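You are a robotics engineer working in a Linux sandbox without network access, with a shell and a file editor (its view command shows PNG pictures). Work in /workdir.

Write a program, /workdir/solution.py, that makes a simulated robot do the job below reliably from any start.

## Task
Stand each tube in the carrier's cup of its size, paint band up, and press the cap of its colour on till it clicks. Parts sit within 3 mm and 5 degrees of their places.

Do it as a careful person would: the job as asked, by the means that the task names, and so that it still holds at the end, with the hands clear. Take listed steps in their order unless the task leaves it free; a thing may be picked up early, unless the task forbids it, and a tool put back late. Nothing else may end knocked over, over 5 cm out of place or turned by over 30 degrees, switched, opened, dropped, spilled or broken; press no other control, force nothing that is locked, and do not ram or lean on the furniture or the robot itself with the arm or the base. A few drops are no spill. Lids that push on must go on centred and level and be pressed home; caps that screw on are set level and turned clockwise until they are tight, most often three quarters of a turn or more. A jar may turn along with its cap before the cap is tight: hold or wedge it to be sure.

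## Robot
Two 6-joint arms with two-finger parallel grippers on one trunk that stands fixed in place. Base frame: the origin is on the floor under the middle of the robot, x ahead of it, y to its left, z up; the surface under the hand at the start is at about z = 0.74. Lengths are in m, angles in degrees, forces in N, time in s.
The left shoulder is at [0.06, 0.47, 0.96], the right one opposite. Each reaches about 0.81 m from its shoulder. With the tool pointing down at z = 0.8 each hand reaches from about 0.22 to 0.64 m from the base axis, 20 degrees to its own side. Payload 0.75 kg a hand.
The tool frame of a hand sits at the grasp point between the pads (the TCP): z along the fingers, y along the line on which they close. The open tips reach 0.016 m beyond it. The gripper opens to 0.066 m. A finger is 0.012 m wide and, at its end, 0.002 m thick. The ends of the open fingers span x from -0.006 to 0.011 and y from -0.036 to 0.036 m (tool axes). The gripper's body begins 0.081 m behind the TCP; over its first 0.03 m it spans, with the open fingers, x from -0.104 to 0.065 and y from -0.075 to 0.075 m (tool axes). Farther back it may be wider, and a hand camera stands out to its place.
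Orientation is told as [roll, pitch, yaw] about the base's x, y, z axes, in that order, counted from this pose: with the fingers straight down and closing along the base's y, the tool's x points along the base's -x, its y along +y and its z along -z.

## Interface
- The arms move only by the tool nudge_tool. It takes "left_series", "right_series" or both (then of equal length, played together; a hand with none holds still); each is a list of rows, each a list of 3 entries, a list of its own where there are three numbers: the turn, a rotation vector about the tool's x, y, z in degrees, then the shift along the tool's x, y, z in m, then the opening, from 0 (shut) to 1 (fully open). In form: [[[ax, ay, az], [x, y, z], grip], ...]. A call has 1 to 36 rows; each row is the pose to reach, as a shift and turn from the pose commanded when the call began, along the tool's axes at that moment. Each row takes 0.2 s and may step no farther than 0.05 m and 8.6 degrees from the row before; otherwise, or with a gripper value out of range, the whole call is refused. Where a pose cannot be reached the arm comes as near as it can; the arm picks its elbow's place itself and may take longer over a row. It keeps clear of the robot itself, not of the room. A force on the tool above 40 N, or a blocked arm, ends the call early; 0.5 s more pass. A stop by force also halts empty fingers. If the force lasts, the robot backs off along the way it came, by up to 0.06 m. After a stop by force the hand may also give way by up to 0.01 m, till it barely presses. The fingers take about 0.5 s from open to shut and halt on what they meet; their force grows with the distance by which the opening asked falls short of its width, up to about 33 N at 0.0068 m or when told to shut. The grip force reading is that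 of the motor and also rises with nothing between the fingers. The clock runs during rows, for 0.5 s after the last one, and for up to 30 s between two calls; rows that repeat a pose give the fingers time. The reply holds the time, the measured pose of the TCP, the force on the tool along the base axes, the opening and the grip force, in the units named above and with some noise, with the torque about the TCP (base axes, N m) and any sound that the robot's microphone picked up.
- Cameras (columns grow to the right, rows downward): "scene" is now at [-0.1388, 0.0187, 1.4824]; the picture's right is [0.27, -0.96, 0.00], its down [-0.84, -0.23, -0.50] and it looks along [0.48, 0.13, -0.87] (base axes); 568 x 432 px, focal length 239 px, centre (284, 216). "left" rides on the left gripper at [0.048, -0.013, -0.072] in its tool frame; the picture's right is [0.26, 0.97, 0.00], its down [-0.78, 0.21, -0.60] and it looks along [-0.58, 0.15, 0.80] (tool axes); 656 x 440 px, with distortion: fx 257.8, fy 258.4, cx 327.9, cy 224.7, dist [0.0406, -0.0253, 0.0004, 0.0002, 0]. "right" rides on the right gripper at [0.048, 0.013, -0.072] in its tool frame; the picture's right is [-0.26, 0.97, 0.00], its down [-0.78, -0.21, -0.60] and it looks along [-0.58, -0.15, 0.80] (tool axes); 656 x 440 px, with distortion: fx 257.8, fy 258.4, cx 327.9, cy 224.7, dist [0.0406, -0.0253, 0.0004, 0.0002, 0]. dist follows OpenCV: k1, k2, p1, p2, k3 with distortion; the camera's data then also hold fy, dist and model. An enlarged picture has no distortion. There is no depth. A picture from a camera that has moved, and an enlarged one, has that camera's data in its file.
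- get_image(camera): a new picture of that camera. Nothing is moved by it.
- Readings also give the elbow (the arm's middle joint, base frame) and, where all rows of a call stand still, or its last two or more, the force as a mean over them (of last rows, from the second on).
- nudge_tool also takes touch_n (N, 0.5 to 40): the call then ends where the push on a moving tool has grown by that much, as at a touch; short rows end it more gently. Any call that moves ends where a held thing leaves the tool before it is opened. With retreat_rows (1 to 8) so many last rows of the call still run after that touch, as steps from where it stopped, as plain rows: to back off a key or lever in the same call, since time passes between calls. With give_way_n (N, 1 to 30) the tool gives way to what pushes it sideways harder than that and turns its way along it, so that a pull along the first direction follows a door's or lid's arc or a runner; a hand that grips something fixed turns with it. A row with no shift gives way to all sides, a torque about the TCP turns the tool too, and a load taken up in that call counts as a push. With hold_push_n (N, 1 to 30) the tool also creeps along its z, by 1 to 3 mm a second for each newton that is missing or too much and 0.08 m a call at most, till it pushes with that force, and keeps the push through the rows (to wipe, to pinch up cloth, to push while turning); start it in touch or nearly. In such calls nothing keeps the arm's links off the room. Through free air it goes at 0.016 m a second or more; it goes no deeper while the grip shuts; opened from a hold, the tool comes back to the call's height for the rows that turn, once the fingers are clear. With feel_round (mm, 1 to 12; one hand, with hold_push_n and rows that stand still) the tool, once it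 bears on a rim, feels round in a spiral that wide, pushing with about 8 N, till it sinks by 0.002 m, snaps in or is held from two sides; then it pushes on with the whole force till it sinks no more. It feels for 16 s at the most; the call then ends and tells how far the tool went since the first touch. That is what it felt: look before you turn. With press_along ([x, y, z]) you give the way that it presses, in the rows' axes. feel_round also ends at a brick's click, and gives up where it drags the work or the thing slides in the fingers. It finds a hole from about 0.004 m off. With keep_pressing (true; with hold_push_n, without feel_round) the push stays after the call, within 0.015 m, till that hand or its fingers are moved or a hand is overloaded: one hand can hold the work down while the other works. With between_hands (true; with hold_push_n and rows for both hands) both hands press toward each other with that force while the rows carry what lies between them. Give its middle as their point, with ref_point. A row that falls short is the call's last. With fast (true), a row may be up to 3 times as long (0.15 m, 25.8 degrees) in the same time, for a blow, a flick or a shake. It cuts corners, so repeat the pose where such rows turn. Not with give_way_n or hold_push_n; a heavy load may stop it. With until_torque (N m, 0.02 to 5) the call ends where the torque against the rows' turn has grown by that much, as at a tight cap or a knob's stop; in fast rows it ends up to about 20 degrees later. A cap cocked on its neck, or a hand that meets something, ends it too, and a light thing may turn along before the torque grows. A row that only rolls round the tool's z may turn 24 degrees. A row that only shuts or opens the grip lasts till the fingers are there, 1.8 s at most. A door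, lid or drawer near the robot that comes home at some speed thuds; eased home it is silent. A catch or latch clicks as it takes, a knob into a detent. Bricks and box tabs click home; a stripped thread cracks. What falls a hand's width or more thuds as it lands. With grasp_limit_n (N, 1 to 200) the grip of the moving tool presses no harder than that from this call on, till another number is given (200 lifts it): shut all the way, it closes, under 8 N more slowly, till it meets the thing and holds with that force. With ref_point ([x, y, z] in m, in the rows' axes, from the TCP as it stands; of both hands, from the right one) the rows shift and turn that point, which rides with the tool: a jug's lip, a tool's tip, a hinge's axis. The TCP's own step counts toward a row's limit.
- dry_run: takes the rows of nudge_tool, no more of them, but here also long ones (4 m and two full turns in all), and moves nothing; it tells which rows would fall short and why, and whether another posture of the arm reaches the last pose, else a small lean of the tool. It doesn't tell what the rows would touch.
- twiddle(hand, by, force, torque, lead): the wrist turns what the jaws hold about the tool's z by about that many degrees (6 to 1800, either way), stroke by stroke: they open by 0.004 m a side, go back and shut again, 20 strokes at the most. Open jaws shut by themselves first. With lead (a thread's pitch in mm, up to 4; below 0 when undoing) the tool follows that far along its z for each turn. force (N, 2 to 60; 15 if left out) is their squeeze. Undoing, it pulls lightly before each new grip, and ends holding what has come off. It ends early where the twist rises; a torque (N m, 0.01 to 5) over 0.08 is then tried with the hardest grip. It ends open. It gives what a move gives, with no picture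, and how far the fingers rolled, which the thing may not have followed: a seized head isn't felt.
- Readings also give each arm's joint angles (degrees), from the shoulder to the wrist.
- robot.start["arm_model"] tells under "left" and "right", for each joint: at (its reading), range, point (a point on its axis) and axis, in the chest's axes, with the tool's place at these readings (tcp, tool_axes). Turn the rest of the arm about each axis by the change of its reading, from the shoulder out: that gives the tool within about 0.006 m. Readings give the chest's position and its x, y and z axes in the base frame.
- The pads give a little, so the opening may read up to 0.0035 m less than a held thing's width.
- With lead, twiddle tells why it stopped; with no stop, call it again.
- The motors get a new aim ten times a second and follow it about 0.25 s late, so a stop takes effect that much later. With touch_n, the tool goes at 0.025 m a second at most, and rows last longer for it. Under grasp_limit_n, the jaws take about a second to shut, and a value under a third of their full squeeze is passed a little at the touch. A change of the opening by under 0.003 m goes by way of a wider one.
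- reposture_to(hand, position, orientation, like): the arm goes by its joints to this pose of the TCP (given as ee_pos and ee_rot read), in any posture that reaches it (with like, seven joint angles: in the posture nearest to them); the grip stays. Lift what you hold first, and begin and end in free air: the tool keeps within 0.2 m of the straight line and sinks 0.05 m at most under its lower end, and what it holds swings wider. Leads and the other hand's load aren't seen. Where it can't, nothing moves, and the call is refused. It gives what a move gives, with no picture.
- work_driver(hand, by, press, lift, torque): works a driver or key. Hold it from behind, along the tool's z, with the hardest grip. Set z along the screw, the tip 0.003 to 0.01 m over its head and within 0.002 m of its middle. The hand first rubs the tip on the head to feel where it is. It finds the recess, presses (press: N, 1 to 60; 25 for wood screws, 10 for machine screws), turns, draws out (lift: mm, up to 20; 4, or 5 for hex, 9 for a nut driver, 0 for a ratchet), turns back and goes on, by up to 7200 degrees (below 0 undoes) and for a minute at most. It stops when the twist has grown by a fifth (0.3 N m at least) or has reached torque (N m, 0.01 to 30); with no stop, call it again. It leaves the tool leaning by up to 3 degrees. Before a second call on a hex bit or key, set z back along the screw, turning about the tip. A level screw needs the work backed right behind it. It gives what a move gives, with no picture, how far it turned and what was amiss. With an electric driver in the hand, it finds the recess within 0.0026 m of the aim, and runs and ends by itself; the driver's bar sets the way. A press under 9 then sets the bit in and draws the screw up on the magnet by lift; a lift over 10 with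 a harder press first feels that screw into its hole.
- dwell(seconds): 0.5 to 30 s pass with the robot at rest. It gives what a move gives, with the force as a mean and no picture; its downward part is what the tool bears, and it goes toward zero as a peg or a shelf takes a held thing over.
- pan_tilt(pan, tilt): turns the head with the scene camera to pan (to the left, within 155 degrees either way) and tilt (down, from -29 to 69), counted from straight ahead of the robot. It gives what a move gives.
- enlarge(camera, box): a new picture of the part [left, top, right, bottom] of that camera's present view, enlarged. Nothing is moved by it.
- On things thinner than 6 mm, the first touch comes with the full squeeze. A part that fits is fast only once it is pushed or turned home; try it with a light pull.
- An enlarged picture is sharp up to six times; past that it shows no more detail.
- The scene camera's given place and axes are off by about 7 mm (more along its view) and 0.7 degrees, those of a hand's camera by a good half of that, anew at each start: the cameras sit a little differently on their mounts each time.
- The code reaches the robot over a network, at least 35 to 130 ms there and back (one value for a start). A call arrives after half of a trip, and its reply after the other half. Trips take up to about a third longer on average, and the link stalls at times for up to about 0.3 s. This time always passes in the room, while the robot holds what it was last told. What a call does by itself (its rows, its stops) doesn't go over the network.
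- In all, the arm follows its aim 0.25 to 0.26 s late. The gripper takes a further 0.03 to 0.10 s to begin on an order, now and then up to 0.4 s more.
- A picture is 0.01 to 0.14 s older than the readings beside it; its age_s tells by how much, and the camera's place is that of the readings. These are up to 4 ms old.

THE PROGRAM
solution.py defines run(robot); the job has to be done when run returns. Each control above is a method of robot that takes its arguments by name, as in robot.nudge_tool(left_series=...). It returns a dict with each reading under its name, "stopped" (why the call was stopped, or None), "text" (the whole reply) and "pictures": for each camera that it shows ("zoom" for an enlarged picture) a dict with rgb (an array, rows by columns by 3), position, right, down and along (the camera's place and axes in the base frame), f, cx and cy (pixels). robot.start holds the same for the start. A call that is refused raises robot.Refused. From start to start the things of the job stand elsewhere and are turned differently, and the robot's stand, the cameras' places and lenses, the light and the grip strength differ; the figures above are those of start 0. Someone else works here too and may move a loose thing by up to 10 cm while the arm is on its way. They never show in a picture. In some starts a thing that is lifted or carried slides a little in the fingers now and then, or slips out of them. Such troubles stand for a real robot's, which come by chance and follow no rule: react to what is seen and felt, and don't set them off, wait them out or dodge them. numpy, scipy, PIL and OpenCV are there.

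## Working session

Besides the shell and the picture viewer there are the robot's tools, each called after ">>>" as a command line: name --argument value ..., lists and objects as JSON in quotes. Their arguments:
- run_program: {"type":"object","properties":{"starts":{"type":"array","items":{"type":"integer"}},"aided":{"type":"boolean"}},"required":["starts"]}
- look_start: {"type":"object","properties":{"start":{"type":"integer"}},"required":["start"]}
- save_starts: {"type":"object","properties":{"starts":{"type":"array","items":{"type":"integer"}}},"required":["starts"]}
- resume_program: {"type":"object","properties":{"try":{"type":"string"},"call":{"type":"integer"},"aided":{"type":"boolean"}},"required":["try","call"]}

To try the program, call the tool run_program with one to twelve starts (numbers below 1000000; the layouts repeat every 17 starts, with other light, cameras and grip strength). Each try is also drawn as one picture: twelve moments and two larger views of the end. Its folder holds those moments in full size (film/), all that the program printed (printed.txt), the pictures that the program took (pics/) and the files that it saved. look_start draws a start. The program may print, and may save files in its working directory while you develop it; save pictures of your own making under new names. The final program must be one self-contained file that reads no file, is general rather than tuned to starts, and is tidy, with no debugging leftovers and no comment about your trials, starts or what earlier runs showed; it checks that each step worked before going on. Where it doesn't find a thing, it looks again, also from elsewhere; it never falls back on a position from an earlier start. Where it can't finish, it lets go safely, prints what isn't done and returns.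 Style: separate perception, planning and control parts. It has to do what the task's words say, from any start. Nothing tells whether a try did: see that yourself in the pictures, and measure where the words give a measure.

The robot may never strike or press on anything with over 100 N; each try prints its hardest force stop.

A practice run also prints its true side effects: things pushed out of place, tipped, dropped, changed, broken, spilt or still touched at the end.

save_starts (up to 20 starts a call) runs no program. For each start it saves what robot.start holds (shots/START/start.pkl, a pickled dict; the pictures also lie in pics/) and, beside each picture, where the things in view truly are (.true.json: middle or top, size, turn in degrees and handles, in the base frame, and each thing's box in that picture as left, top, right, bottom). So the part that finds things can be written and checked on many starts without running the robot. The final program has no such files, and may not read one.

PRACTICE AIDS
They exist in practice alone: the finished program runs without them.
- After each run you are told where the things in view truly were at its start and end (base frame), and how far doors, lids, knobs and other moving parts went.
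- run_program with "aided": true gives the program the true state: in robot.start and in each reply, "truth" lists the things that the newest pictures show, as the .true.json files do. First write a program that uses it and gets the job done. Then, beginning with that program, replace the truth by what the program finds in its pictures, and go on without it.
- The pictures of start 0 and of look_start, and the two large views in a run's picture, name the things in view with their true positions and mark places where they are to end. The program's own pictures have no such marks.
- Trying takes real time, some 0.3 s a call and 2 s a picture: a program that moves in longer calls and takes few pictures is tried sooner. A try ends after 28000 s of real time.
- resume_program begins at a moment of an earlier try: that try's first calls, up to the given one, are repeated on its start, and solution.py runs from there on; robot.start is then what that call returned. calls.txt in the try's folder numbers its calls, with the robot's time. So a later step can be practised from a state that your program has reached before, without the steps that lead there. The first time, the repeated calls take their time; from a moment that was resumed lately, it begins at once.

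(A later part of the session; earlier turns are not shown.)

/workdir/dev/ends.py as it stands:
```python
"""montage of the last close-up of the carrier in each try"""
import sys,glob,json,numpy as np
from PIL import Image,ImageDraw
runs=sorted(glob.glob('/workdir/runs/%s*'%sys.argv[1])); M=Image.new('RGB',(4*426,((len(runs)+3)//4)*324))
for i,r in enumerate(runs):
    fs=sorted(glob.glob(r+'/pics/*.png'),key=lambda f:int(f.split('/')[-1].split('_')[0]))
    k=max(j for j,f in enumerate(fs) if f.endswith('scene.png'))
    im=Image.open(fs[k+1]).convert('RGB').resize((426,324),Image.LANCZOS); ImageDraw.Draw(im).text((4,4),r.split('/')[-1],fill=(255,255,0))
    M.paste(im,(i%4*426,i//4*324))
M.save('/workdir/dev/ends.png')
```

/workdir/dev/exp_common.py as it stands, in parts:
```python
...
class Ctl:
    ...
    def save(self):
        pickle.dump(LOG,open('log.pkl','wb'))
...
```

>>> run_program --starts '[240,241,242,243,244,245,246,247,248,249,250,251]' --aided false

```text
start 240: the program ran to its end; ended at 643 s after 693 calls; force stops 0; side effects: none; picture: runs/053_start240/film.png
truly, at the start (base frame, m): tube carrier middle [0.548, 0.013, 0.763], turned -176.0 degrees; yellow banded tube middle [0.34, 0.342, 0.766], turned -90.0 degrees; red banded tube middle [0.34, 0.214, 0.77], turned -90.0 degrees; blue banded tube middle [0.34, 0.406, 0.773], turned -90.0 degrees; green banded tube middle [0.34, 0.278, 0.777], turned -90.0 degrees; end cap middle [0.345, -0.178, 0.75], turned 99.0 degrees; end cap middle [0.342, -0.117, 0.75], turned -44.0 degrees; end cap middle [0.29, -0.419, 0.75], turned 140.0 degrees; end cap middle [0.363, -0.292, 0.75], turned 124.0 degrees
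truly, at the end (base frame, m): tube carrier middle [0.548, 0.013, 0.763], turned -176.0 degrees; yellow banded tube middle [0.653, 0.014, 0.813], turned 55.0 degrees; red banded tube middle [0.588, 0.01, 0.813], turned -143.0 degrees; blue banded tube middle [0.518, 0.005, 0.813], turned -137.0 degrees; green banded tube middle [0.444, -0.001, 0.813], turned -135.0 degrees; end cap middle [0.653, 0.014, 0.871], turned 152.0 degrees; end cap middle [0.588, 0.01, 0.871], turned -55.0 degrees; end cap middle [0.518, 0.005, 0.871], turned 55.0 degrees; end cap middle [0.444, -0.001, 0.871], turned -1.0 degrees
All tubes stand and all caps clicked.

start 241: the program ran to its end; ended at 666 s after 778 calls; force stops 0; side effects: none; picture: runs/053_start241/film.png
truly, at the start (base frame, m): tube carrier middle [0.534, -0.013, 0.763], turned -177.0 degrees; yellow banded tube middle [0.39, 0.342, 0.766], turned -90.0 degrees; red banded tube middle [0.39, 0.214, 0.77], turned -90.0 degrees; blue banded tube middle [0.39, 0.406, 0.773], turned -90.0 degrees; green banded tube middle [0.39, 0.278, 0.777], turned -90.0 degrees; end cap middle [0.366, -0.272, 0.75], turned 3.0 degrees; end cap middle [0.325, 0.089, 0.75], turned 157.0 degrees; end cap middle [0.438, -0.216, 0.75], turned 90.0 degrees; end cap middle [0.468, -0.288, 0.75], turned -145.0 degrees
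truly, at the end (base frame, m): tube carrier middle [0.536, -0.014, 0.763], turned -176.0 degrees; yellow banded tube middle [0.641, -0.012, 0.813], turned -23.0 degrees; red banded tube middle [0.576, -0.017, 0.813], turned -147.0 degrees; blue banded tube middle [0.507, -0.023, 0.813], turned -132.0 degrees; green banded tube middle [0.432, -0.028, 0.813], turned -145.0 degrees; end cap middle [0.641, -0.012, 0.871], turned 15.0 degrees; end cap middle [0.576, -0.017, 0.871], turned -179.0 degrees; end cap middle [0.507, -0.023, 0.871], turned -122.0 degrees; end cap middle [0.432, -0.028, 0.871], turned 85.0 degrees
All tubes stand and all caps clicked.

start 242: the program ran to its end; ended at 791 s after 812 calls; force stops 0; side effects: none; picture: runs/053_start242/film.png
truly, at the start (base frame, m): tube carrier middle [0.634, -0.173, 0.763], turned 30.0 degrees; yellow banded tube middle [0.44, 0.292, 0.766], turned -90.0 degrees; red banded tube middle [0.44, 0.164, 0.77], turned -90.0 degrees; blue banded tube middle [0.44, 0.356, 0.773], turned -90.0 degrees; green banded tube middle [0.44, 0.228, 0.777], turned -90.0 degrees; end cap middle [0.685, -0.387, 0.75], turned -52.0 degrees; end cap middle [0.305, -0.207, 0.75], turned 16.0 degrees; end cap middle [0.503, -0.446, 0.75], turned 113.0 degrees; end cap middle [0.366, -0.061, 0.75], turned -9.0 degrees
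truly, at the end (base frame, m): tube carrier middle [0.634, -0.172, 0.763], turned 30.0 degrees; yellow banded tube middle [0.539, -0.219, 0.813], turned -44.0 degrees; red banded tube middle [0.596, -0.187, 0.813], turned 142.0 degrees; blue banded tube middle [0.657, -0.152, 0.813], turned 120.0 degrees; green banded tube middle [0.722, -0.115, 0.813], turned 130.0 degrees; end cap middle [0.539, -0.219, 0.871], turned -31.0 degrees; end cap middle [0.596, -0.187, 0.871], turned -154.0 degrees; end cap middle [0.657, -0.152, 0.871], turned 24.0 degrees; end cap middle [0.722, -0.115, 0.871], turned -28.0 degrees
All tubes stand and all caps clicked.

start 243: the program ran to its end; ended at 650 s after 758 calls; force stops 0; side effects: none; picture: runs/053_start243/film.png
truly, at the start (base frame, m): tube carrier middle [0.502, 0.022, 0.763], turned -31.0 degrees; yellow banded tube middle [0.34, 0.392, 0.766], turned -90.0 degrees; red banded tube middle [0.34, 0.264, 0.77], turned -90.0 degrees; blue banded tube middle [0.34, 0.456, 0.773], turned -90.0 degrees; green banded tube middle [0.34, 0.328, 0.777], turned -90.0 degrees; end cap middle [0.453, -0.182, 0.75], turned -70.0 degrees; end cap middle [0.279, -0.194, 0.75], turned -157.0 degrees; end cap middle [0.268, -0.126, 0.75], turned 115.0 degrees; end cap middle [0.304, -0.036, 0.75], turned -22.0 degrees
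truly, at the end (base frame, m): tube carrier middle [0.503, 0.023, 0.763], turned -31.0 degrees; yellow banded tube middle [0.416, 0.082, 0.813], turned 35.0 degrees; red banded tube middle [0.471, 0.048, 0.813], turned -80.0 degrees; blue banded tube middle [0.531, 0.012, 0.813], turned 54.0 degrees; green banded tube middle [0.596, -0.026, 0.813], turned -151.0 degrees; end cap middle [0.416, 0.082, 0.871], turned 29.0 degrees; end cap middle [0.471, 0.048, 0.871], turned 42.0 degrees; end cap middle [0.531, 0.012, 0.871], turned -177.0 degrees; end cap middle [0.596, -0.026, 0.871], turned -130.0 degrees
Setback: the left arm was stopped: stopped (left hand): the held thing left the tool; the commanded pose is now the measured one
Setback: the red tube isn't seen where it was
All tubes stand and all caps clicked.

start 244: the program ran to its end; ended at 659 s after 762 calls; force stops 0; side effects: none; picture: runs/053_start244/film.png
truly, at the start (base frame, m): tube carrier middle [0.414, 0.067, 0.763], turned -35.0 degrees; yellow banded tube middle [0.39, 0.342, 0.766], turned -90.0 degrees; red banded tube middle [0.39, 0.214, 0.77], turned -90.0 degrees; blue banded tube middle [0.39, 0.406, 0.773], turned -90.0 degrees; green banded tube middle [0.39, 0.278, 0.777], turned -90.0 degrees; end cap middle [0.271, -0.179, 0.75], turned 100.0 degrees; end cap middle [0.346, -0.147, 0.75], turned -27.0 degrees; end cap middle [0.428, -0.382, 0.75], turned 158.0 degrees; end cap middle [0.329, -0.306, 0.75], turned -39.0 degrees
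truly, at the end (base frame, m): tube carrier middle [0.414, 0.067, 0.763], turned -35.0 degrees; yellow banded tube middle [0.331, 0.133, 0.813], turned 26.0 degrees; red banded tube middle [0.384, 0.095, 0.813], turned -106.0 degrees; blue banded tube middle [0.441, 0.054, 0.813], turned -133.0 degrees; green banded tube middle [0.502, 0.011, 0.813], turned 167.0 degrees; end cap middle [0.331, 0.133, 0.871], turned -46.0 degrees; end cap middle [0.384, 0.095, 0.871], turned -175.0 degrees; end cap middle [0.441, 0.054, 0.871], turned 48.0 degrees; end cap middle [0.502, 0.011, 0.871], turned 1.0 degrees
Setback: the left arm was stopped: stopped (left hand): the held thing left the tool; the commanded pose is now the measured one
All tubes stand and all caps clicked.

start 245: the program ran to its end; ended at 625 s after 734 calls; force stops 0; side effects: none; picture: runs/053_start245/film.png
truly, at the start (base frame, m): tube carrier middle [0.496, -0.014, 0.763], turned 178.0 degrees; yellow banded tube middle [0.39, 0.292, 0.766], turned -90.0 degrees; red banded tube middle [0.39, 0.164, 0.77], turned -90.0 degrees; blue banded tube middle [0.39, 0.356, 0.773], turned -90.0 degrees; green banded tube middle [0.39, 0.228, 0.777], turned -90.0 degrees; end cap middle [0.509, -0.113, 0.75], turned -153.0 degrees; end cap middle [0.463, -0.196, 0.75], turned 102.0 degrees; end cap middle [0.458, -0.294, 0.75], turned 28.0 degrees; end cap middle [0.571, -0.219, 0.75], turned -45.0 degrees
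truly, at the end (base frame, m): tube carrier middle [0.496, -0.014, 0.763], turned 178.0 degrees; yellow banded tube middle [0.6, -0.023, 0.813], turned 43.0 degrees; red banded tube middle [0.535, -0.021, 0.813], turned -152.0 degrees; blue banded tube middle [0.465, -0.019, 0.813], turned -142.0 degrees; green banded tube middle [0.391, -0.017, 0.813], turned -142.0 degrees; end cap middle [0.6, -0.023, 0.871], turned -113.0 degrees; end cap middle [0.535, -0.021, 0.871], turned -152.0 degrees; end cap middle [0.465, -0.019, 0.871], turned -141.0 degrees; end cap middle [0.391, -0.017, 0.871], turned -4.0 degrees
All tubes stand and all caps clicked.

start 246: the program ran to its end; ended at 628 s after 740 calls; force stops 0; side effects: none; picture: runs/053_start246/film.png
truly, at the start (base frame, m): tube carrier middle [0.566, 0.005, 0.763], turned 157.0 degrees; yellow banded tube middle [0.39, 0.342, 0.766], turned -90.0 degrees; red banded tube middle [0.39, 0.214, 0.77], turned -90.0 degrees; blue banded tube middle [0.39, 0.406, 0.773], turned -90.0 degrees; green banded tube middle [0.39, 0.278, 0.777], turned -90.0 degrees; end cap middle [0.494, -0.139, 0.75], turned -143.0 degrees; end cap middle [0.271, -0.12, 0.75], turned -142.0 degrees; end cap middle [0.371, -0.087, 0.75], turned 62.0 degrees; end cap middle [0.313, 0.025, 0.75], turned 60.0 degrees
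truly, at the end (base frame, m): tube carrier middle [0.566, 0.005, 0.763], turned 157.0 degrees; yellow banded tube middle [0.661, -0.042, 0.813], turned -30.0 degrees; red banded tube middle [0.6, -0.017, 0.813], turned -155.0 degrees; blue banded tube middle [0.536, 0.012, 0.813], turned -163.0 degrees; green banded tube middle [0.467, 0.041, 0.813], turned -133.0 degrees; end cap middle [0.661, -0.042, 0.871], turned 142.0 degrees; end cap middle [0.6, -0.017, 0.871], turned 74.0 degrees; end cap middle [0.536, 0.012, 0.871], turned 49.0 degrees; end cap middle [0.467, 0.041, 0.871], turned -13.0 degrees
All tubes stand and all caps clicked.

start 247: the program ran to its end; ended at 666 s after 765 calls; force stops 0; side effects: none; picture: runs/053_start247/film.png
truly, at the start (base frame, m): tube carrier middle [0.51, -0.03, 0.763], turned -111.0 degrees; yellow banded tube middle [0.39, 0.342, 0.766], turned -90.0 degrees; red banded tube middle [0.39, 0.214, 0.77], turned -90.0 degrees; blue banded tube middle [0.39, 0.406, 0.773], turned -90.0 degrees; green banded tube middle [0.39, 0.278, 0.777], turned -90.0 degrees; end cap middle [0.646, -0.181, 0.75], turned 48.0 degrees; end cap middle [0.314, -0.206, 0.75], turned -135.0 degrees; end cap middle [0.45, -0.289, 0.75], turned -3.0 degrees; end cap middle [0.309, -0.029, 0.75], turned -15.0 degrees
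truly, at the end (base frame, m): tube carrier middle [0.51, -0.03, 0.763], turned -111.0 degrees; yellow banded tube middle [0.552, 0.066, 0.813], turned 48.0 degrees; red banded tube middle [0.529, 0.005, 0.813], turned -101.0 degrees; blue banded tube middle [0.504, -0.06, 0.813], turned -111.0 degrees; green banded tube middle [0.478, -0.13, 0.813], turned -121.0 degrees; end cap middle [0.552, 0.066, 0.871], turned 98.0 degrees; end cap middle [0.529, 0.005, 0.871], turned 14.0 degrees; end cap middle [0.504, -0.06, 0.871], turned 167.0 degrees; end cap middle [0.478, -0.13, 0.871], turned 55.0 degrees
All tubes stand and all caps clicked.

start 248: the program ran to its end; ended at 816 s after 924 calls; force stops 0; side effects: none; picture: runs/053_start248/film.png
truly, at the start (base frame, m): tube carrier middle [0.593, 0.089, 0.763], turned -123.0 degrees; yellow banded tube middle [0.39, 0.392, 0.766], turned -90.0 degrees; red banded tube middle [0.39, 0.264, 0.77], turned -90.0 degrees; blue banded tube middle [0.39, 0.456, 0.773], turned -90.0 degrees; green banded tube middle [0.39, 0.328, 0.777], turned -90.0 degrees; end cap middle [0.537, -0.099, 0.75], turned 8.0 degrees; end cap middle [0.594, -0.122, 0.75], turned 144.0 degrees; end cap middle [0.302, -0.261, 0.75], turned -74.0 degrees; end cap middle [0.424, -0.139, 0.75], turned -101.0 degrees
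truly, at the end (base frame, m): tube carrier middle [0.593, 0.089, 0.763], turned -123.0 degrees; yellow banded tube middle [0.655, 0.174, 0.813], turned 66.0 degrees; red banded tube middle [0.62, 0.119, 0.813], turned -123.0 degrees; blue banded tube middle [0.582, 0.06, 0.813], turned -135.0 degrees; green banded tube middle [0.541, -0.003, 0.813], turned -113.0 degrees; end cap middle [0.655, 0.174, 0.871], turned -6.0 degrees; end cap middle [0.62, 0.119, 0.871], turned 84.0 degrees; end cap middle [0.582, 0.06, 0.871], turned 169.0 degrees; end cap middle [0.541, -0.003, 0.871], turned 15.0 degrees
Setback: the right arm was stopped: stopped (right hand): the held thing left the tool; the commanded pose is now the measured one
Setback: the red cap isn't seen where it was
All tubes stand and all caps clicked.

start 249: the program ran to its end; ended at 735 s after 840 calls; force stops 0; side effects: none; picture: runs/053_start249/film.png
truly, at the start (base frame, m): tube carrier middle [0.643, -0.16, 0.763], turned -179.0 degrees; yellow banded tube middle [0.44, 0.392, 0.766], turned -90.0 degrees; red banded tube middle [0.44, 0.264, 0.77], turned -90.0 degrees; blue banded tube middle [0.44, 0.456, 0.773], turned -90.0 degrees; green banded tube middle [0.44, 0.328, 0.777], turned -90.0 degrees; end cap middle [0.484, -0.032, 0.75], turned -176.0 degrees; end cap middle [0.479, -0.32, 0.75], turned -9.0 degrees; end cap middle [0.321, -0.075, 0.75], turned -63.0 degrees; end cap middle [0.301, -0.254, 0.75], turned 77.0 degrees
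truly, at the end (base frame, m): tube carrier middle [0.643, -0.159, 0.763], turned -179.0 degrees; yellow banded tube middle [0.748, -0.164, 0.813], turned -38.0 degrees; red banded tube middle [0.683, -0.165, 0.813], turned 154.0 degrees; blue banded tube middle [0.613, -0.166, 0.813], turned 136.0 degrees; green banded tube middle [0.538, -0.167, 0.813], turned 140.0 degrees; end cap middle [0.748, -0.164, 0.871], turned 134.0 degrees; end cap middle [0.683, -0.165, 0.871], turned 1.0 degrees; end cap middle [0.613, -0.166, 0.871], turned 26.0 degrees; end cap middle [0.538, -0.167, 0.871], turned -83.0 degrees
All tubes stand and all caps clicked.

start 250: the program ran to its end; ended at 623 s after 705 calls; force stops 0; side effects: none; picture: runs/053_start250/film.png
truly, at the start (base frame, m): tube carrier middle [0.432, 0.05, 0.763], turned 92.0 degrees; yellow banded tube middle [0.34, 0.392, 0.766], turned -90.0 degrees; red banded tube middle [0.34, 0.264, 0.77], turned -90.0 degrees; blue banded tube middle [0.34, 0.456, 0.773], turned -90.0 degrees; green banded tube middle [0.34, 0.328, 0.777], turned -90.0 degrees; end cap middle [0.281, 0.072, 0.75], turned -172.0 degrees; end cap middle [0.283, -0.292, 0.75], turned -112.0 degrees; end cap middle [0.275, -0.197, 0.75], turned 80.0 degrees; end cap middle [0.347, -0.355, 0.75], turned 117.0 degrees
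truly, at the end (base frame, m): tube carrier middle [0.433, 0.05, 0.763], turned 92.0 degrees; yellow banded tube middle [0.431, -0.055, 0.813], turned 80.0 degrees; red banded tube middle [0.428, 0.01, 0.813], turned -135.0 degrees; blue banded tube middle [0.425, 0.08, 0.813], turned -137.0 degrees; green banded tube middle [0.422, 0.154, 0.813], turned -130.0 degrees; end cap middle [0.431, -0.055, 0.871], turned 121.0 degrees; end cap middle [0.428, 0.01, 0.871], turned 51.0 degrees; end cap middle [0.425, 0.08, 0.871], turned -48.0 degrees; end cap middle [0.422, 0.154, 0.871], turned 167.0 degrees
All tubes stand and all caps clicked.

start 251: the program ran to its end; ended at 594 s after 682 calls; force stops 0; side effects: none; picture: runs/053_start251/film.png
truly, at the start (base frame, m): tube carrier middle [0.515, 0.009, 0.763], turned -9.0 degrees; yellow banded tube middle [0.49, 0.392, 0.766], turned -90.0 degrees; red banded tube middle [0.49, 0.264, 0.77], turned -90.0 degrees; blue banded tube middle [0.49, 0.456, 0.773], turned -90.0 degrees; green banded tube middle [0.49, 0.328, 0.777], turned -90.0 degrees; end cap middle [0.619, -0.122, 0.75], turned 39.0 degrees; end cap middle [0.518, -0.171, 0.75], turned -17.0 degrees; end cap middle [0.391, -0.127, 0.75], turned 174.0 degrees; end cap middle [0.558, -0.261, 0.75], turned -15.0 degrees
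truly, at the end (base frame, m): tube carrier middle [0.515, 0.009, 0.763], turned -9.0 degrees; yellow banded tube middle [0.412, 0.031, 0.813], turned 34.0 degrees; red banded tube middle [0.477, 0.021, 0.813], turned -140.0 degrees; blue banded tube middle [0.546, 0.01, 0.813], turned -140.0 degrees; green banded tube middle [0.62, -0.002, 0.813], turned -148.0 degrees; end cap middle [0.412, 0.031, 0.871], turned 63.0 degrees; end cap middle [0.477, 0.021, 0.871], turned 38.0 degrees; end cap middle [0.546, 0.01, 0.871], turned -82.0 degrees; end cap middle [0.62, -0.002, 0.871], turned -74.0 degrees
All tubes stand and all caps clicked.
```

>>> run_program --starts '[252,253,254,255,256,5150,60606,141421,333333,424242,707106,866025]' --aided false

```text
start 252: the program ran to its end; ended at 689 s after 744 calls; force stops 0; side effects: none; picture: runs/054_start252/film.png
truly, at the start (base frame, m): tube carrier middle [0.492, -0.067, 0.763], turned 136.0 degrees; yellow banded tube middle [0.39, 0.242, 0.766], turned -90.0 degrees; red banded tube middle [0.39, 0.114, 0.77], turned -90.0 degrees; blue banded tube middle [0.39, 0.306, 0.773], turned -90.0 degrees; green banded tube middle [0.39, 0.178, 0.777], turned -90.0 degrees; end cap middle [0.309, -0.191, 0.75], turned 12.0 degrees; end cap middle [0.305, -0.1, 0.75], turned 112.0 degrees; end cap middle [0.416, -0.297, 0.75], turned 176.0 degrees; end cap middle [0.494, -0.255, 0.75], turned -7.0 degrees
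truly, at the end (base frame, m): tube carrier middle [0.492, -0.067, 0.763], turned 136.0 degrees; yellow banded tube middle [0.563, -0.144, 0.813], turned -42.0 degrees; red banded tube middle [0.516, -0.099, 0.813], turned -164.0 degrees; blue banded tube middle [0.466, -0.051, 0.813], turned -104.0 degrees; green banded tube middle [0.412, 0.001, 0.813], turned -135.0 degrees; end cap middle [0.563, -0.144, 0.871], turned 148.0 degrees; end cap middle [0.516, -0.099, 0.871], turned -70.0 degrees; end cap middle [0.466, -0.051, 0.871], turned -38.0 degrees; end cap middle [0.412, 0.001, 0.871], turned -121.0 degrees
All tubes stand and all caps clicked.

start 253: the program ran to its end; ended at 708 s after 833 calls; force stops 0; side effects: none; picture: runs/054_start253/film.png
truly, at the start (base frame, m): tube carrier middle [0.571, 0.064, 0.763], turned -124.0 degrees; yellow banded tube middle [0.49, 0.392, 0.766], turned -90.0 degrees; red banded tube middle [0.49, 0.264, 0.77], turned -90.0 degrees; blue banded tube middle [0.49, 0.456, 0.773], turned -90.0 degrees; green banded tube middle [0.49, 0.328, 0.777], turned -90.0 degrees; end cap middle [0.57, -0.153, 0.75], turned -156.0 degrees; end cap middle [0.493, -0.247, 0.75], turned -53.0 degrees; end cap middle [0.39, -0.043, 0.75], turned 8.0 degrees; end cap middle [0.49, -0.416, 0.75], turned -137.0 degrees
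truly, at the end (base frame, m): tube carrier middle [0.571, 0.064, 0.763], turned -124.0 degrees; yellow banded tube middle [0.635, 0.147, 0.813], turned 55.0 degrees; red banded tube middle [0.598, 0.094, 0.813], turned -126.0 degrees; blue banded tube middle [0.559, 0.036, 0.813], turned -136.0 degrees; green banded tube middle [0.517, -0.026, 0.813], turned -116.0 degrees; end cap middle [0.635, 0.147, 0.871], turned 161.0 degrees; end cap middle [0.598, 0.094, 0.871], turned 23.0 degrees; end cap middle [0.559, 0.036, 0.871], turned 17.0 degrees; end cap middle [0.517, -0.026, 0.871], turned 58.0 degrees
Setback: the blue cap isn't seen where it was
All tubes stand and all caps clicked.

start 254: the program ran to its end; ended at 714 s after 818 calls; force stops 0; side effects: none; picture: runs/054_start254/film.png
truly, at the start (base frame, m): tube carrier middle [0.601, -0.112, 0.763], turned 142.0 degrees; yellow banded tube middle [0.44, 0.242, 0.766], turned -90.0 degrees; red banded tube middle [0.44, 0.114, 0.77], turned -90.0 degrees; blue banded tube middle [0.44, 0.306, 0.773], turned -90.0 degrees; green banded tube middle [0.44, 0.178, 0.777], turned -90.0 degrees; end cap middle [0.415, -0.404, 0.75], turned -38.0 degrees; end cap middle [0.457, -0.327, 0.75], turned -70.0 degrees; end cap middle [0.414, -0.178, 0.75], turned -160.0 degrees; end cap middle [0.373, 0.006, 0.75], turned 9.0 degrees
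truly, at the end (base frame, m): tube carrier middle [0.602, -0.111, 0.763], turned 142.0 degrees; yellow banded tube middle [0.681, -0.181, 0.813], turned -24.0 degrees; red banded tube middle [0.629, -0.141, 0.813], turned 119.0 degrees; blue banded tube middle [0.574, -0.098, 0.813], turned 155.0 degrees; green banded tube middle [0.515, -0.052, 0.813], turned -159.0 degrees; end cap middle [0.681, -0.181, 0.871], turned -166.0 degrees; end cap middle [0.629, -0.141, 0.871], turned 72.0 degrees; end cap middle [0.574, -0.098, 0.871], turned -39.0 degrees; end cap middle [0.515, -0.052, 0.871], turned 11.0 degrees
All tubes stand and all caps clicked.

start 255: the program ran to its end; ended at 604 s after 704 calls; force stops 0; side effects: none; picture: runs/054_start255/film.png
truly, at the start (base frame, m): tube carrier middle [0.391, 0.06, 0.763], turned -93.0 degrees; yellow banded tube middle [0.34, 0.392, 0.766], turned -90.0 degrees; red banded tube middle [0.34, 0.264, 0.77], turned -90.0 degrees; blue banded tube middle [0.34, 0.456, 0.773], turned -90.0 degrees; green banded tube middle [0.34, 0.328, 0.777], turned -90.0 degrees; end cap middle [0.335, -0.129, 0.75], turned 92.0 degrees; end cap middle [0.383, -0.328, 0.75], turned 136.0 degrees; end cap middle [0.283, -0.054, 0.75], turned -11.0 degrees; end cap middle [0.533, -0.067, 0.75], turned 142.0 degrees
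truly, at the end (base frame, m): tube carrier middle [0.391, 0.06, 0.763], turned -93.0 degrees; yellow banded tube middle [0.402, 0.165, 0.813], turned 37.0 degrees; red banded tube middle [0.399, 0.1, 0.813], turned -140.0 degrees; blue banded tube middle [0.395, 0.031, 0.813], turned -143.0 degrees; green banded tube middle [0.392, -0.045, 0.813], turned -93.0 degrees; end cap middle [0.402, 0.165, 0.871], turned 106.0 degrees; end cap middle [0.399, 0.1, 0.871], turned 43.0 degrees; end cap middle [0.395, 0.031, 0.871], turned 46.0 degrees; end cap middle [0.392, -0.045, 0.871], turned 108.0 degrees
Setback: the green cap isn't seen where it was
All tubes stand and all caps clicked.

start 256: the program ran to its end; ended at 593 s after 692 calls; force stops 0; side effects: none; picture: runs/054_start256/film.png
truly, at the start (base frame, m): tube carrier middle [0.524, 0.045, 0.763], turned 9.0 degrees; yellow banded tube middle [0.49, 0.392, 0.766], turned -90.0 degrees; red banded tube middle [0.49, 0.264, 0.77], turned -90.0 degrees; blue banded tube middle [0.49, 0.456, 0.773], turned -90.0 degrees; green banded tube middle [0.49, 0.328, 0.777], turned -90.0 degrees; end cap middle [0.513, -0.096, 0.75], turned -36.0 degrees; end cap middle [0.433, -0.069, 0.75], turned -14.0 degrees; end cap middle [0.423, -0.214, 0.75], turned 63.0 degrees; end cap middle [0.39, -0.149, 0.75], turned -85.0 degrees
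truly, at the end (base frame, m): tube carrier middle [0.525, 0.045, 0.763], turned 9.0 degrees; yellow banded tube middle [0.42, 0.034, 0.813], turned 31.0 degrees; red banded tube middle [0.484, 0.045, 0.813], turned -133.0 degrees; blue banded tube middle [0.553, 0.055, 0.813], turned -130.0 degrees; green banded tube middle [0.627, 0.067, 0.813], turned -143.0 degrees; end cap middle [0.42, 0.034, 0.871], turned 2.0 degrees; end cap middle [0.484, 0.045, 0.871], turned -27.0 degrees; end cap middle [0.553, 0.055, 0.871], turned 73.0 degrees; end cap middle [0.627, 0.067, 0.871], turned -66.0 degrees
All tubes stand and all caps clicked.

start 5150: the program ran to its end; ended at 685 s after 798 calls; force stops 0; side effects: none; picture: runs/054_start5150/film.png
truly, at the start (base frame, m): tube carrier middle [0.601, -0.112, 0.763], turned 142.0 degrees; yellow banded tube middle [0.44, 0.242, 0.766], turned -90.0 degrees; red banded tube middle [0.44, 0.114, 0.77], turned -90.0 degrees; blue banded tube middle [0.44, 0.306, 0.773], turned -90.0 degrees; green banded tube middle [0.44, 0.178, 0.777], turned -90.0 degrees; end cap middle [0.415, -0.404, 0.75], turned -38.0 degrees; end cap middle [0.457, -0.327, 0.75], turned -70.0 degrees; end cap middle [0.414, -0.178, 0.75], turned -160.0 degrees; end cap middle [0.373, 0.006, 0.75], turned 9.0 degrees
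truly, at the end (base frame, m): tube carrier middle [0.602, -0.111, 0.763], turned 142.0 degrees; yellow banded tube middle [0.681, -0.181, 0.813], turned -25.0 degrees; red banded tube middle [0.629, -0.141, 0.813], turned 120.0 degrees; blue banded tube middle [0.574, -0.098, 0.813], turned 151.0 degrees; green banded tube middle [0.515, -0.052, 0.813], turned -159.0 degrees; end cap middle [0.681, -0.181, 0.871], turned -167.0 degrees; end cap middle [0.629, -0.141, 0.871], turned 72.0 degrees; end cap middle [0.574, -0.098, 0.871], turned -39.0 degrees; end cap middle [0.515, -0.052, 0.871], turned 11.0 degrees
All tubes stand and all caps clicked.

start 60606: the program ran to its end; ended at 591 s after 714 calls; force stops 0; side effects: none; picture: runs/054_start60606/film.png
truly, at the start (base frame, m): tube carrier middle [0.524, 0.045, 0.763], turned 9.0 degrees; yellow banded tube middle [0.49, 0.392, 0.766], turned -90.0 degrees; red banded tube middle [0.49, 0.264, 0.77], turned -90.0 degrees; blue banded tube middle [0.49, 0.456, 0.773], turned -90.0 degrees; green banded tube middle [0.49, 0.328, 0.777], turned -90.0 degrees; end cap middle [0.513, -0.096, 0.75], turned -36.0 degrees; end cap middle [0.433, -0.069, 0.75], turned -14.0 degrees; end cap middle [0.423, -0.214, 0.75], turned 63.0 degrees; end cap middle [0.39, -0.149, 0.75], turned -85.0 degrees
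truly, at the end (base frame, m): tube carrier middle [0.525, 0.045, 0.763], turned 9.0 degrees; yellow banded tube middle [0.42, 0.034, 0.813], turned 41.0 degrees; red banded tube middle [0.484, 0.045, 0.813], turned -132.0 degrees; blue banded tube middle [0.553, 0.055, 0.813], turned -130.0 degrees; green banded tube middle [0.627, 0.067, 0.813], turned -144.0 degrees; end cap middle [0.42, 0.034, 0.871], turned -44.0 degrees; end cap middle [0.484, 0.045, 0.871], turned -14.0 degrees; end cap middle [0.553, 0.055, 0.871], turned 62.0 degrees; end cap middle [0.627, 0.067, 0.871], turned -66.0 degrees
All tubes stand and all caps clicked.

start 141421: the program ran to its end; ended at 706 s after 815 calls; force stops 0; side effects: none; picture: runs/054_start141421/film.png
truly, at the start (base frame, m): tube carrier middle [0.571, 0.064, 0.763], turned -124.0 degrees; yellow banded tube middle [0.49, 0.392, 0.766], turned -90.0 degrees; red banded tube middle [0.49, 0.264, 0.77], turned -90.0 degrees; blue banded tube middle [0.49, 0.456, 0.773], turned -90.0 degrees; green banded tube middle [0.49, 0.328, 0.777], turned -90.0 degrees; end cap middle [0.57, -0.153, 0.75], turned -156.0 degrees; end cap middle [0.493, -0.247, 0.75], turned -53.0 degrees; end cap middle [0.39, -0.043, 0.75], turned 8.0 degrees; end cap middle [0.49, -0.416, 0.75], turned -137.0 degrees
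truly, at the end (base frame, m): tube carrier middle [0.571, 0.064, 0.763], turned -124.0 degrees; yellow banded tube middle [0.635, 0.148, 0.813], turned 56.0 degrees; red banded tube middle [0.598, 0.094, 0.813], turned -126.0 degrees; blue banded tube middle [0.559, 0.036, 0.813], turned -136.0 degrees; green banded tube middle [0.517, -0.026, 0.813], turned -116.0 degrees; end cap middle [0.635, 0.148, 0.871], turned 159.0 degrees; end cap middle [0.598, 0.094, 0.871], turned 23.0 degrees; end cap middle [0.559, 0.036, 0.871], turned -29.0 degrees; end cap middle [0.517, -0.026, 0.871], turned 56.0 degrees
All tubes stand and all caps clicked.

start 333333: the program ran to its end; ended at 679 s after 746 calls; force stops 0; side effects: none; picture: runs/054_start333333/film.png
truly, at the start (base frame, m): tube carrier middle [0.492, -0.067, 0.763], turned 136.0 degrees; yellow banded tube middle [0.39, 0.242, 0.766], turned -90.0 degrees; red banded tube middle [0.39, 0.114, 0.77], turned -90.0 degrees; blue banded tube middle [0.39, 0.306, 0.773], turned -90.0 degrees; green banded tube middle [0.39, 0.178, 0.777], turned -90.0 degrees; end cap middle [0.309, -0.191, 0.75], turned 12.0 degrees; end cap middle [0.305, -0.1, 0.75], turned 112.0 degrees; end cap middle [0.416, -0.297, 0.75], turned 176.0 degrees; end cap middle [0.494, -0.255, 0.75], turned -7.0 degrees
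truly, at the end (base frame, m): tube carrier middle [0.492, -0.067, 0.763], turned 136.0 degrees; yellow banded tube middle [0.563, -0.144, 0.813], turned -32.0 degrees; red banded tube middle [0.516, -0.099, 0.813], turned -165.0 degrees; blue banded tube middle [0.466, -0.051, 0.813], turned -104.0 degrees; green banded tube middle [0.412, 0.001, 0.813], turned -134.0 degrees; end cap middle [0.563, -0.144, 0.871], turned 148.0 degrees; end cap middle [0.516, -0.099, 0.871], turned -141.0 degrees; end cap middle [0.466, -0.051, 0.871], turned -37.0 degrees; end cap middle [0.412, 0.001, 0.871], turned -120.0 degrees
All tubes stand and all caps clicked.

start 424242: the program ran to its end; ended at 665 s after 788 calls; force stops 0; side effects: none; picture: runs/054_start424242/film.png
truly, at the start (base frame, m): tube carrier middle [0.496, -0.014, 0.763], turned 178.0 degrees; yellow banded tube middle [0.39, 0.292, 0.766], turned -90.0 degrees; red banded tube middle [0.39, 0.164, 0.77], turned -90.0 degrees; blue banded tube middle [0.39, 0.356, 0.773], turned -90.0 degrees; green banded tube middle [0.39, 0.228, 0.777], turned -90.0 degrees; end cap middle [0.509, -0.113, 0.75], turned -153.0 degrees; end cap middle [0.463, -0.196, 0.75], turned 102.0 degrees; end cap middle [0.458, -0.294, 0.75], turned 28.0 degrees; end cap middle [0.571, -0.219, 0.75], turned -45.0 degrees
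truly, at the end (base frame, m): tube carrier middle [0.496, -0.014, 0.763], turned 178.0 degrees; yellow banded tube middle [0.601, -0.023, 0.813], turned 46.0 degrees; red banded tube middle [0.536, -0.021, 0.813], turned -154.0 degrees; blue banded tube middle [0.466, -0.019, 0.813], turned -140.0 degrees; green banded tube middle [0.391, -0.017, 0.813], turned -142.0 degrees; end cap middle [0.601, -0.023, 0.871], turned -116.0 degrees; end cap middle [0.536, -0.021, 0.871], turned -160.0 degrees; end cap middle [0.466, -0.019, 0.871], turned -154.0 degrees; end cap middle [0.391, -0.017, 0.871], turned -101.0 degrees
Setback: the green cap isn't seen where it was
All tubes stand and all caps clicked.

start 707106: the program ran to its end; ended at 635 s after 767 calls; force stops 0; side effects: none; picture: runs/054_start707106/film.png
truly, at the start (base frame, m): tube carrier middle [0.566, 0.005, 0.763], turned 157.0 degrees; yellow banded tube middle [0.39, 0.342, 0.766], turned -90.0 degrees; red banded tube middle [0.39, 0.214, 0.77], turned -90.0 degrees; blue banded tube middle [0.39, 0.406, 0.773], turned -90.0 degrees; green banded tube middle [0.39, 0.278, 0.777], turned -90.0 degrees; end cap middle [0.494, -0.139, 0.75], turned -143.0 degrees; end cap middle [0.271, -0.12, 0.75], turned -142.0 degrees; end cap middle [0.371, -0.087, 0.75], turned 62.0 degrees; end cap middle [0.313, 0.025, 0.75], turned 60.0 degrees
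truly, at the end (base frame, m): tube carrier middle [0.567, 0.005, 0.763], turned 157.0 degrees; yellow banded tube middle [0.66, -0.043, 0.813], turned -24.0 degrees; red banded tube middle [0.601, -0.017, 0.813], turned -155.0 degrees; blue banded tube middle [0.536, 0.011, 0.813], turned -166.0 degrees; green banded tube middle [0.467, 0.041, 0.813], turned -136.0 degrees; end cap middle [0.66, -0.043, 0.871], turned 144.0 degrees; end cap middle [0.601, -0.017, 0.871], turned 115.0 degrees; end cap middle [0.536, 0.011, 0.871], turned 107.0 degrees; end cap middle [0.467, 0.041, 0.871], turned -13.0 degrees
All tubes stand and all caps clicked.

start 866025: the program ran to its end; ended at 717 s after 827 calls; force stops 0; side effects: none; picture: runs/054_start866025/film.png
truly, at the start (base frame, m): tube carrier middle [0.643, -0.16, 0.763], turned -179.0 degrees; yellow banded tube middle [0.44, 0.392, 0.766], turned -90.0 degrees; red banded tube middle [0.44, 0.264, 0.77], turned -90.0 degrees; blue banded tube middle [0.44, 0.456, 0.773], turned -90.0 degrees; green banded tube middle [0.44, 0.328, 0.777], turned -90.0 degrees; end cap middle [0.484, -0.032, 0.75], turned -176.0 degrees; end cap middle [0.479, -0.32, 0.75], turned -9.0 degrees; end cap middle [0.321, -0.075, 0.75], turned -63.0 degrees; end cap middle [0.301, -0.254, 0.75], turned 77.0 degrees
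truly, at the end (base frame, m): tube carrier middle [0.643, -0.159, 0.763], turned -179.0 degrees; yellow banded tube middle [0.748, -0.164, 0.813], turned -37.0 degrees; red banded tube middle [0.683, -0.165, 0.813], turned 163.0 degrees; blue banded tube middle [0.613, -0.166, 0.813], turned 141.0 degrees; green banded tube middle [0.538, -0.167, 0.813], turned 140.0 degrees; end cap middle [0.748, -0.164, 0.871], turned 134.0 degrees; end cap middle [0.683, -0.165, 0.871], turned 131.0 degrees; end cap middle [0.613, -0.166, 0.871], turned 148.0 degrees; end cap middle [0.538, -0.167, 0.871], turned -83.0 degrees
All tubes stand and all caps clicked.
```

```bash
cd /workdir/runs; for r in 053_* 054_*; do if grep -q Setback $r/printed.txt; then echo == $r; cut -c1-100 $r/printed.txt; ls $r/pics | grep -E "scene.png" | tr '\n' ' '; echo; fi; done; cd ../dev; python3 ends.py 053; cp ends.png ends53.png; python3 ends.py 054; cmp clean_v5.py ../solution.py && echo same
```

```text
== 053_start243
Setback: the left arm was stopped: stopped (left hand): the held thing left the tool; the commanded 
Setback: the red tube isn't seen where it was
All tubes stand and all caps clicked.
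000_scene.png 011_scene.png 326_scene.png 517_scene.png 805_scene.png 
== 053_start244
Setback: the left arm was stopped: stopped (left hand): the held thing left the tool; the commanded 
All tubes stand and all caps clicked.
000_scene.png 011_scene.png 181_scene.png 809_scene.png 
== 053_start248
Setback: the right arm was stopped: stopped (right hand): the held thing left the tool; the commande
Setback: the red cap isn't seen where it was
All tubes stand and all caps clicked.
000_scene.png 011_scene.png 446_scene.png 684_scene.png 976_scene.png 
== 054_start253
Setback: the blue cap isn't seen where it was
All tubes stand and all caps clicked.
000_scene.png 010_scene.png 436_scene.png 883_scene.png 
== 054_start255
Setback: the green cap isn't seen where it was
All tubes stand and all caps clicked.
000_scene.png 010_scene.png 671_scene.png 751_scene.png 
== 054_start424242
Setback: the green cap isn't seen where it was
All tubes stand and all caps clicked.
000_scene.png 011_scene.png 750_scene.png 836_scene.png 
same
```

```bash
cd /workdir/dev; python3 - <<'E'
from PIL import Image, ImageDraw
import glob
a,b=Image.open('ends53.png'),Image.open('ends.png')
M=Image.new('RGB',(a.width,a.height*2)); M.paste(a,(0,0)); M.paste(b,(0,a.height)); M.resize((1420,1620),Image.LANCZOS).save('ends_all.png')
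ev=[('053_start243',326),('053_start243',517),('053_start244',181),('053_start248',446),('053_start248',684),('054_start253',436),('054_start255',671),('054_start424242',750)]
M=Image.new('RGB',(4*420,len(ev)*260))
for i,(r,n) in enumerate(ev):
    fs=sorted(glob.glob('/workdir/runs/%s/pics/*.png'%r),key=lambda f:int(f.split('/')[-1].split('_')[0]))
    k=[j for j,f in enumerate(fs) if f.endswith('%03d_scene.png'%n)][0]
    hands=[f for f in fs[:k] if f.endswith(('left.png','right.png'))][-3:]
    for j,f in enumerate(hands+[fs[k]]):
        im=Image.open(f).convert('RGB')
        if j==3: im=im.crop((70,70,500,340))
        im=im.resize((420,260),Image.LANCZOS); ImageDraw.Draw(im).text((4,4),r[4:]+' '+f.split('/')[-1],fill=(255,255,0)); M.paste(im,(j*420,i*260))
M.save('m.png')
E
```

```text
(no output)
```

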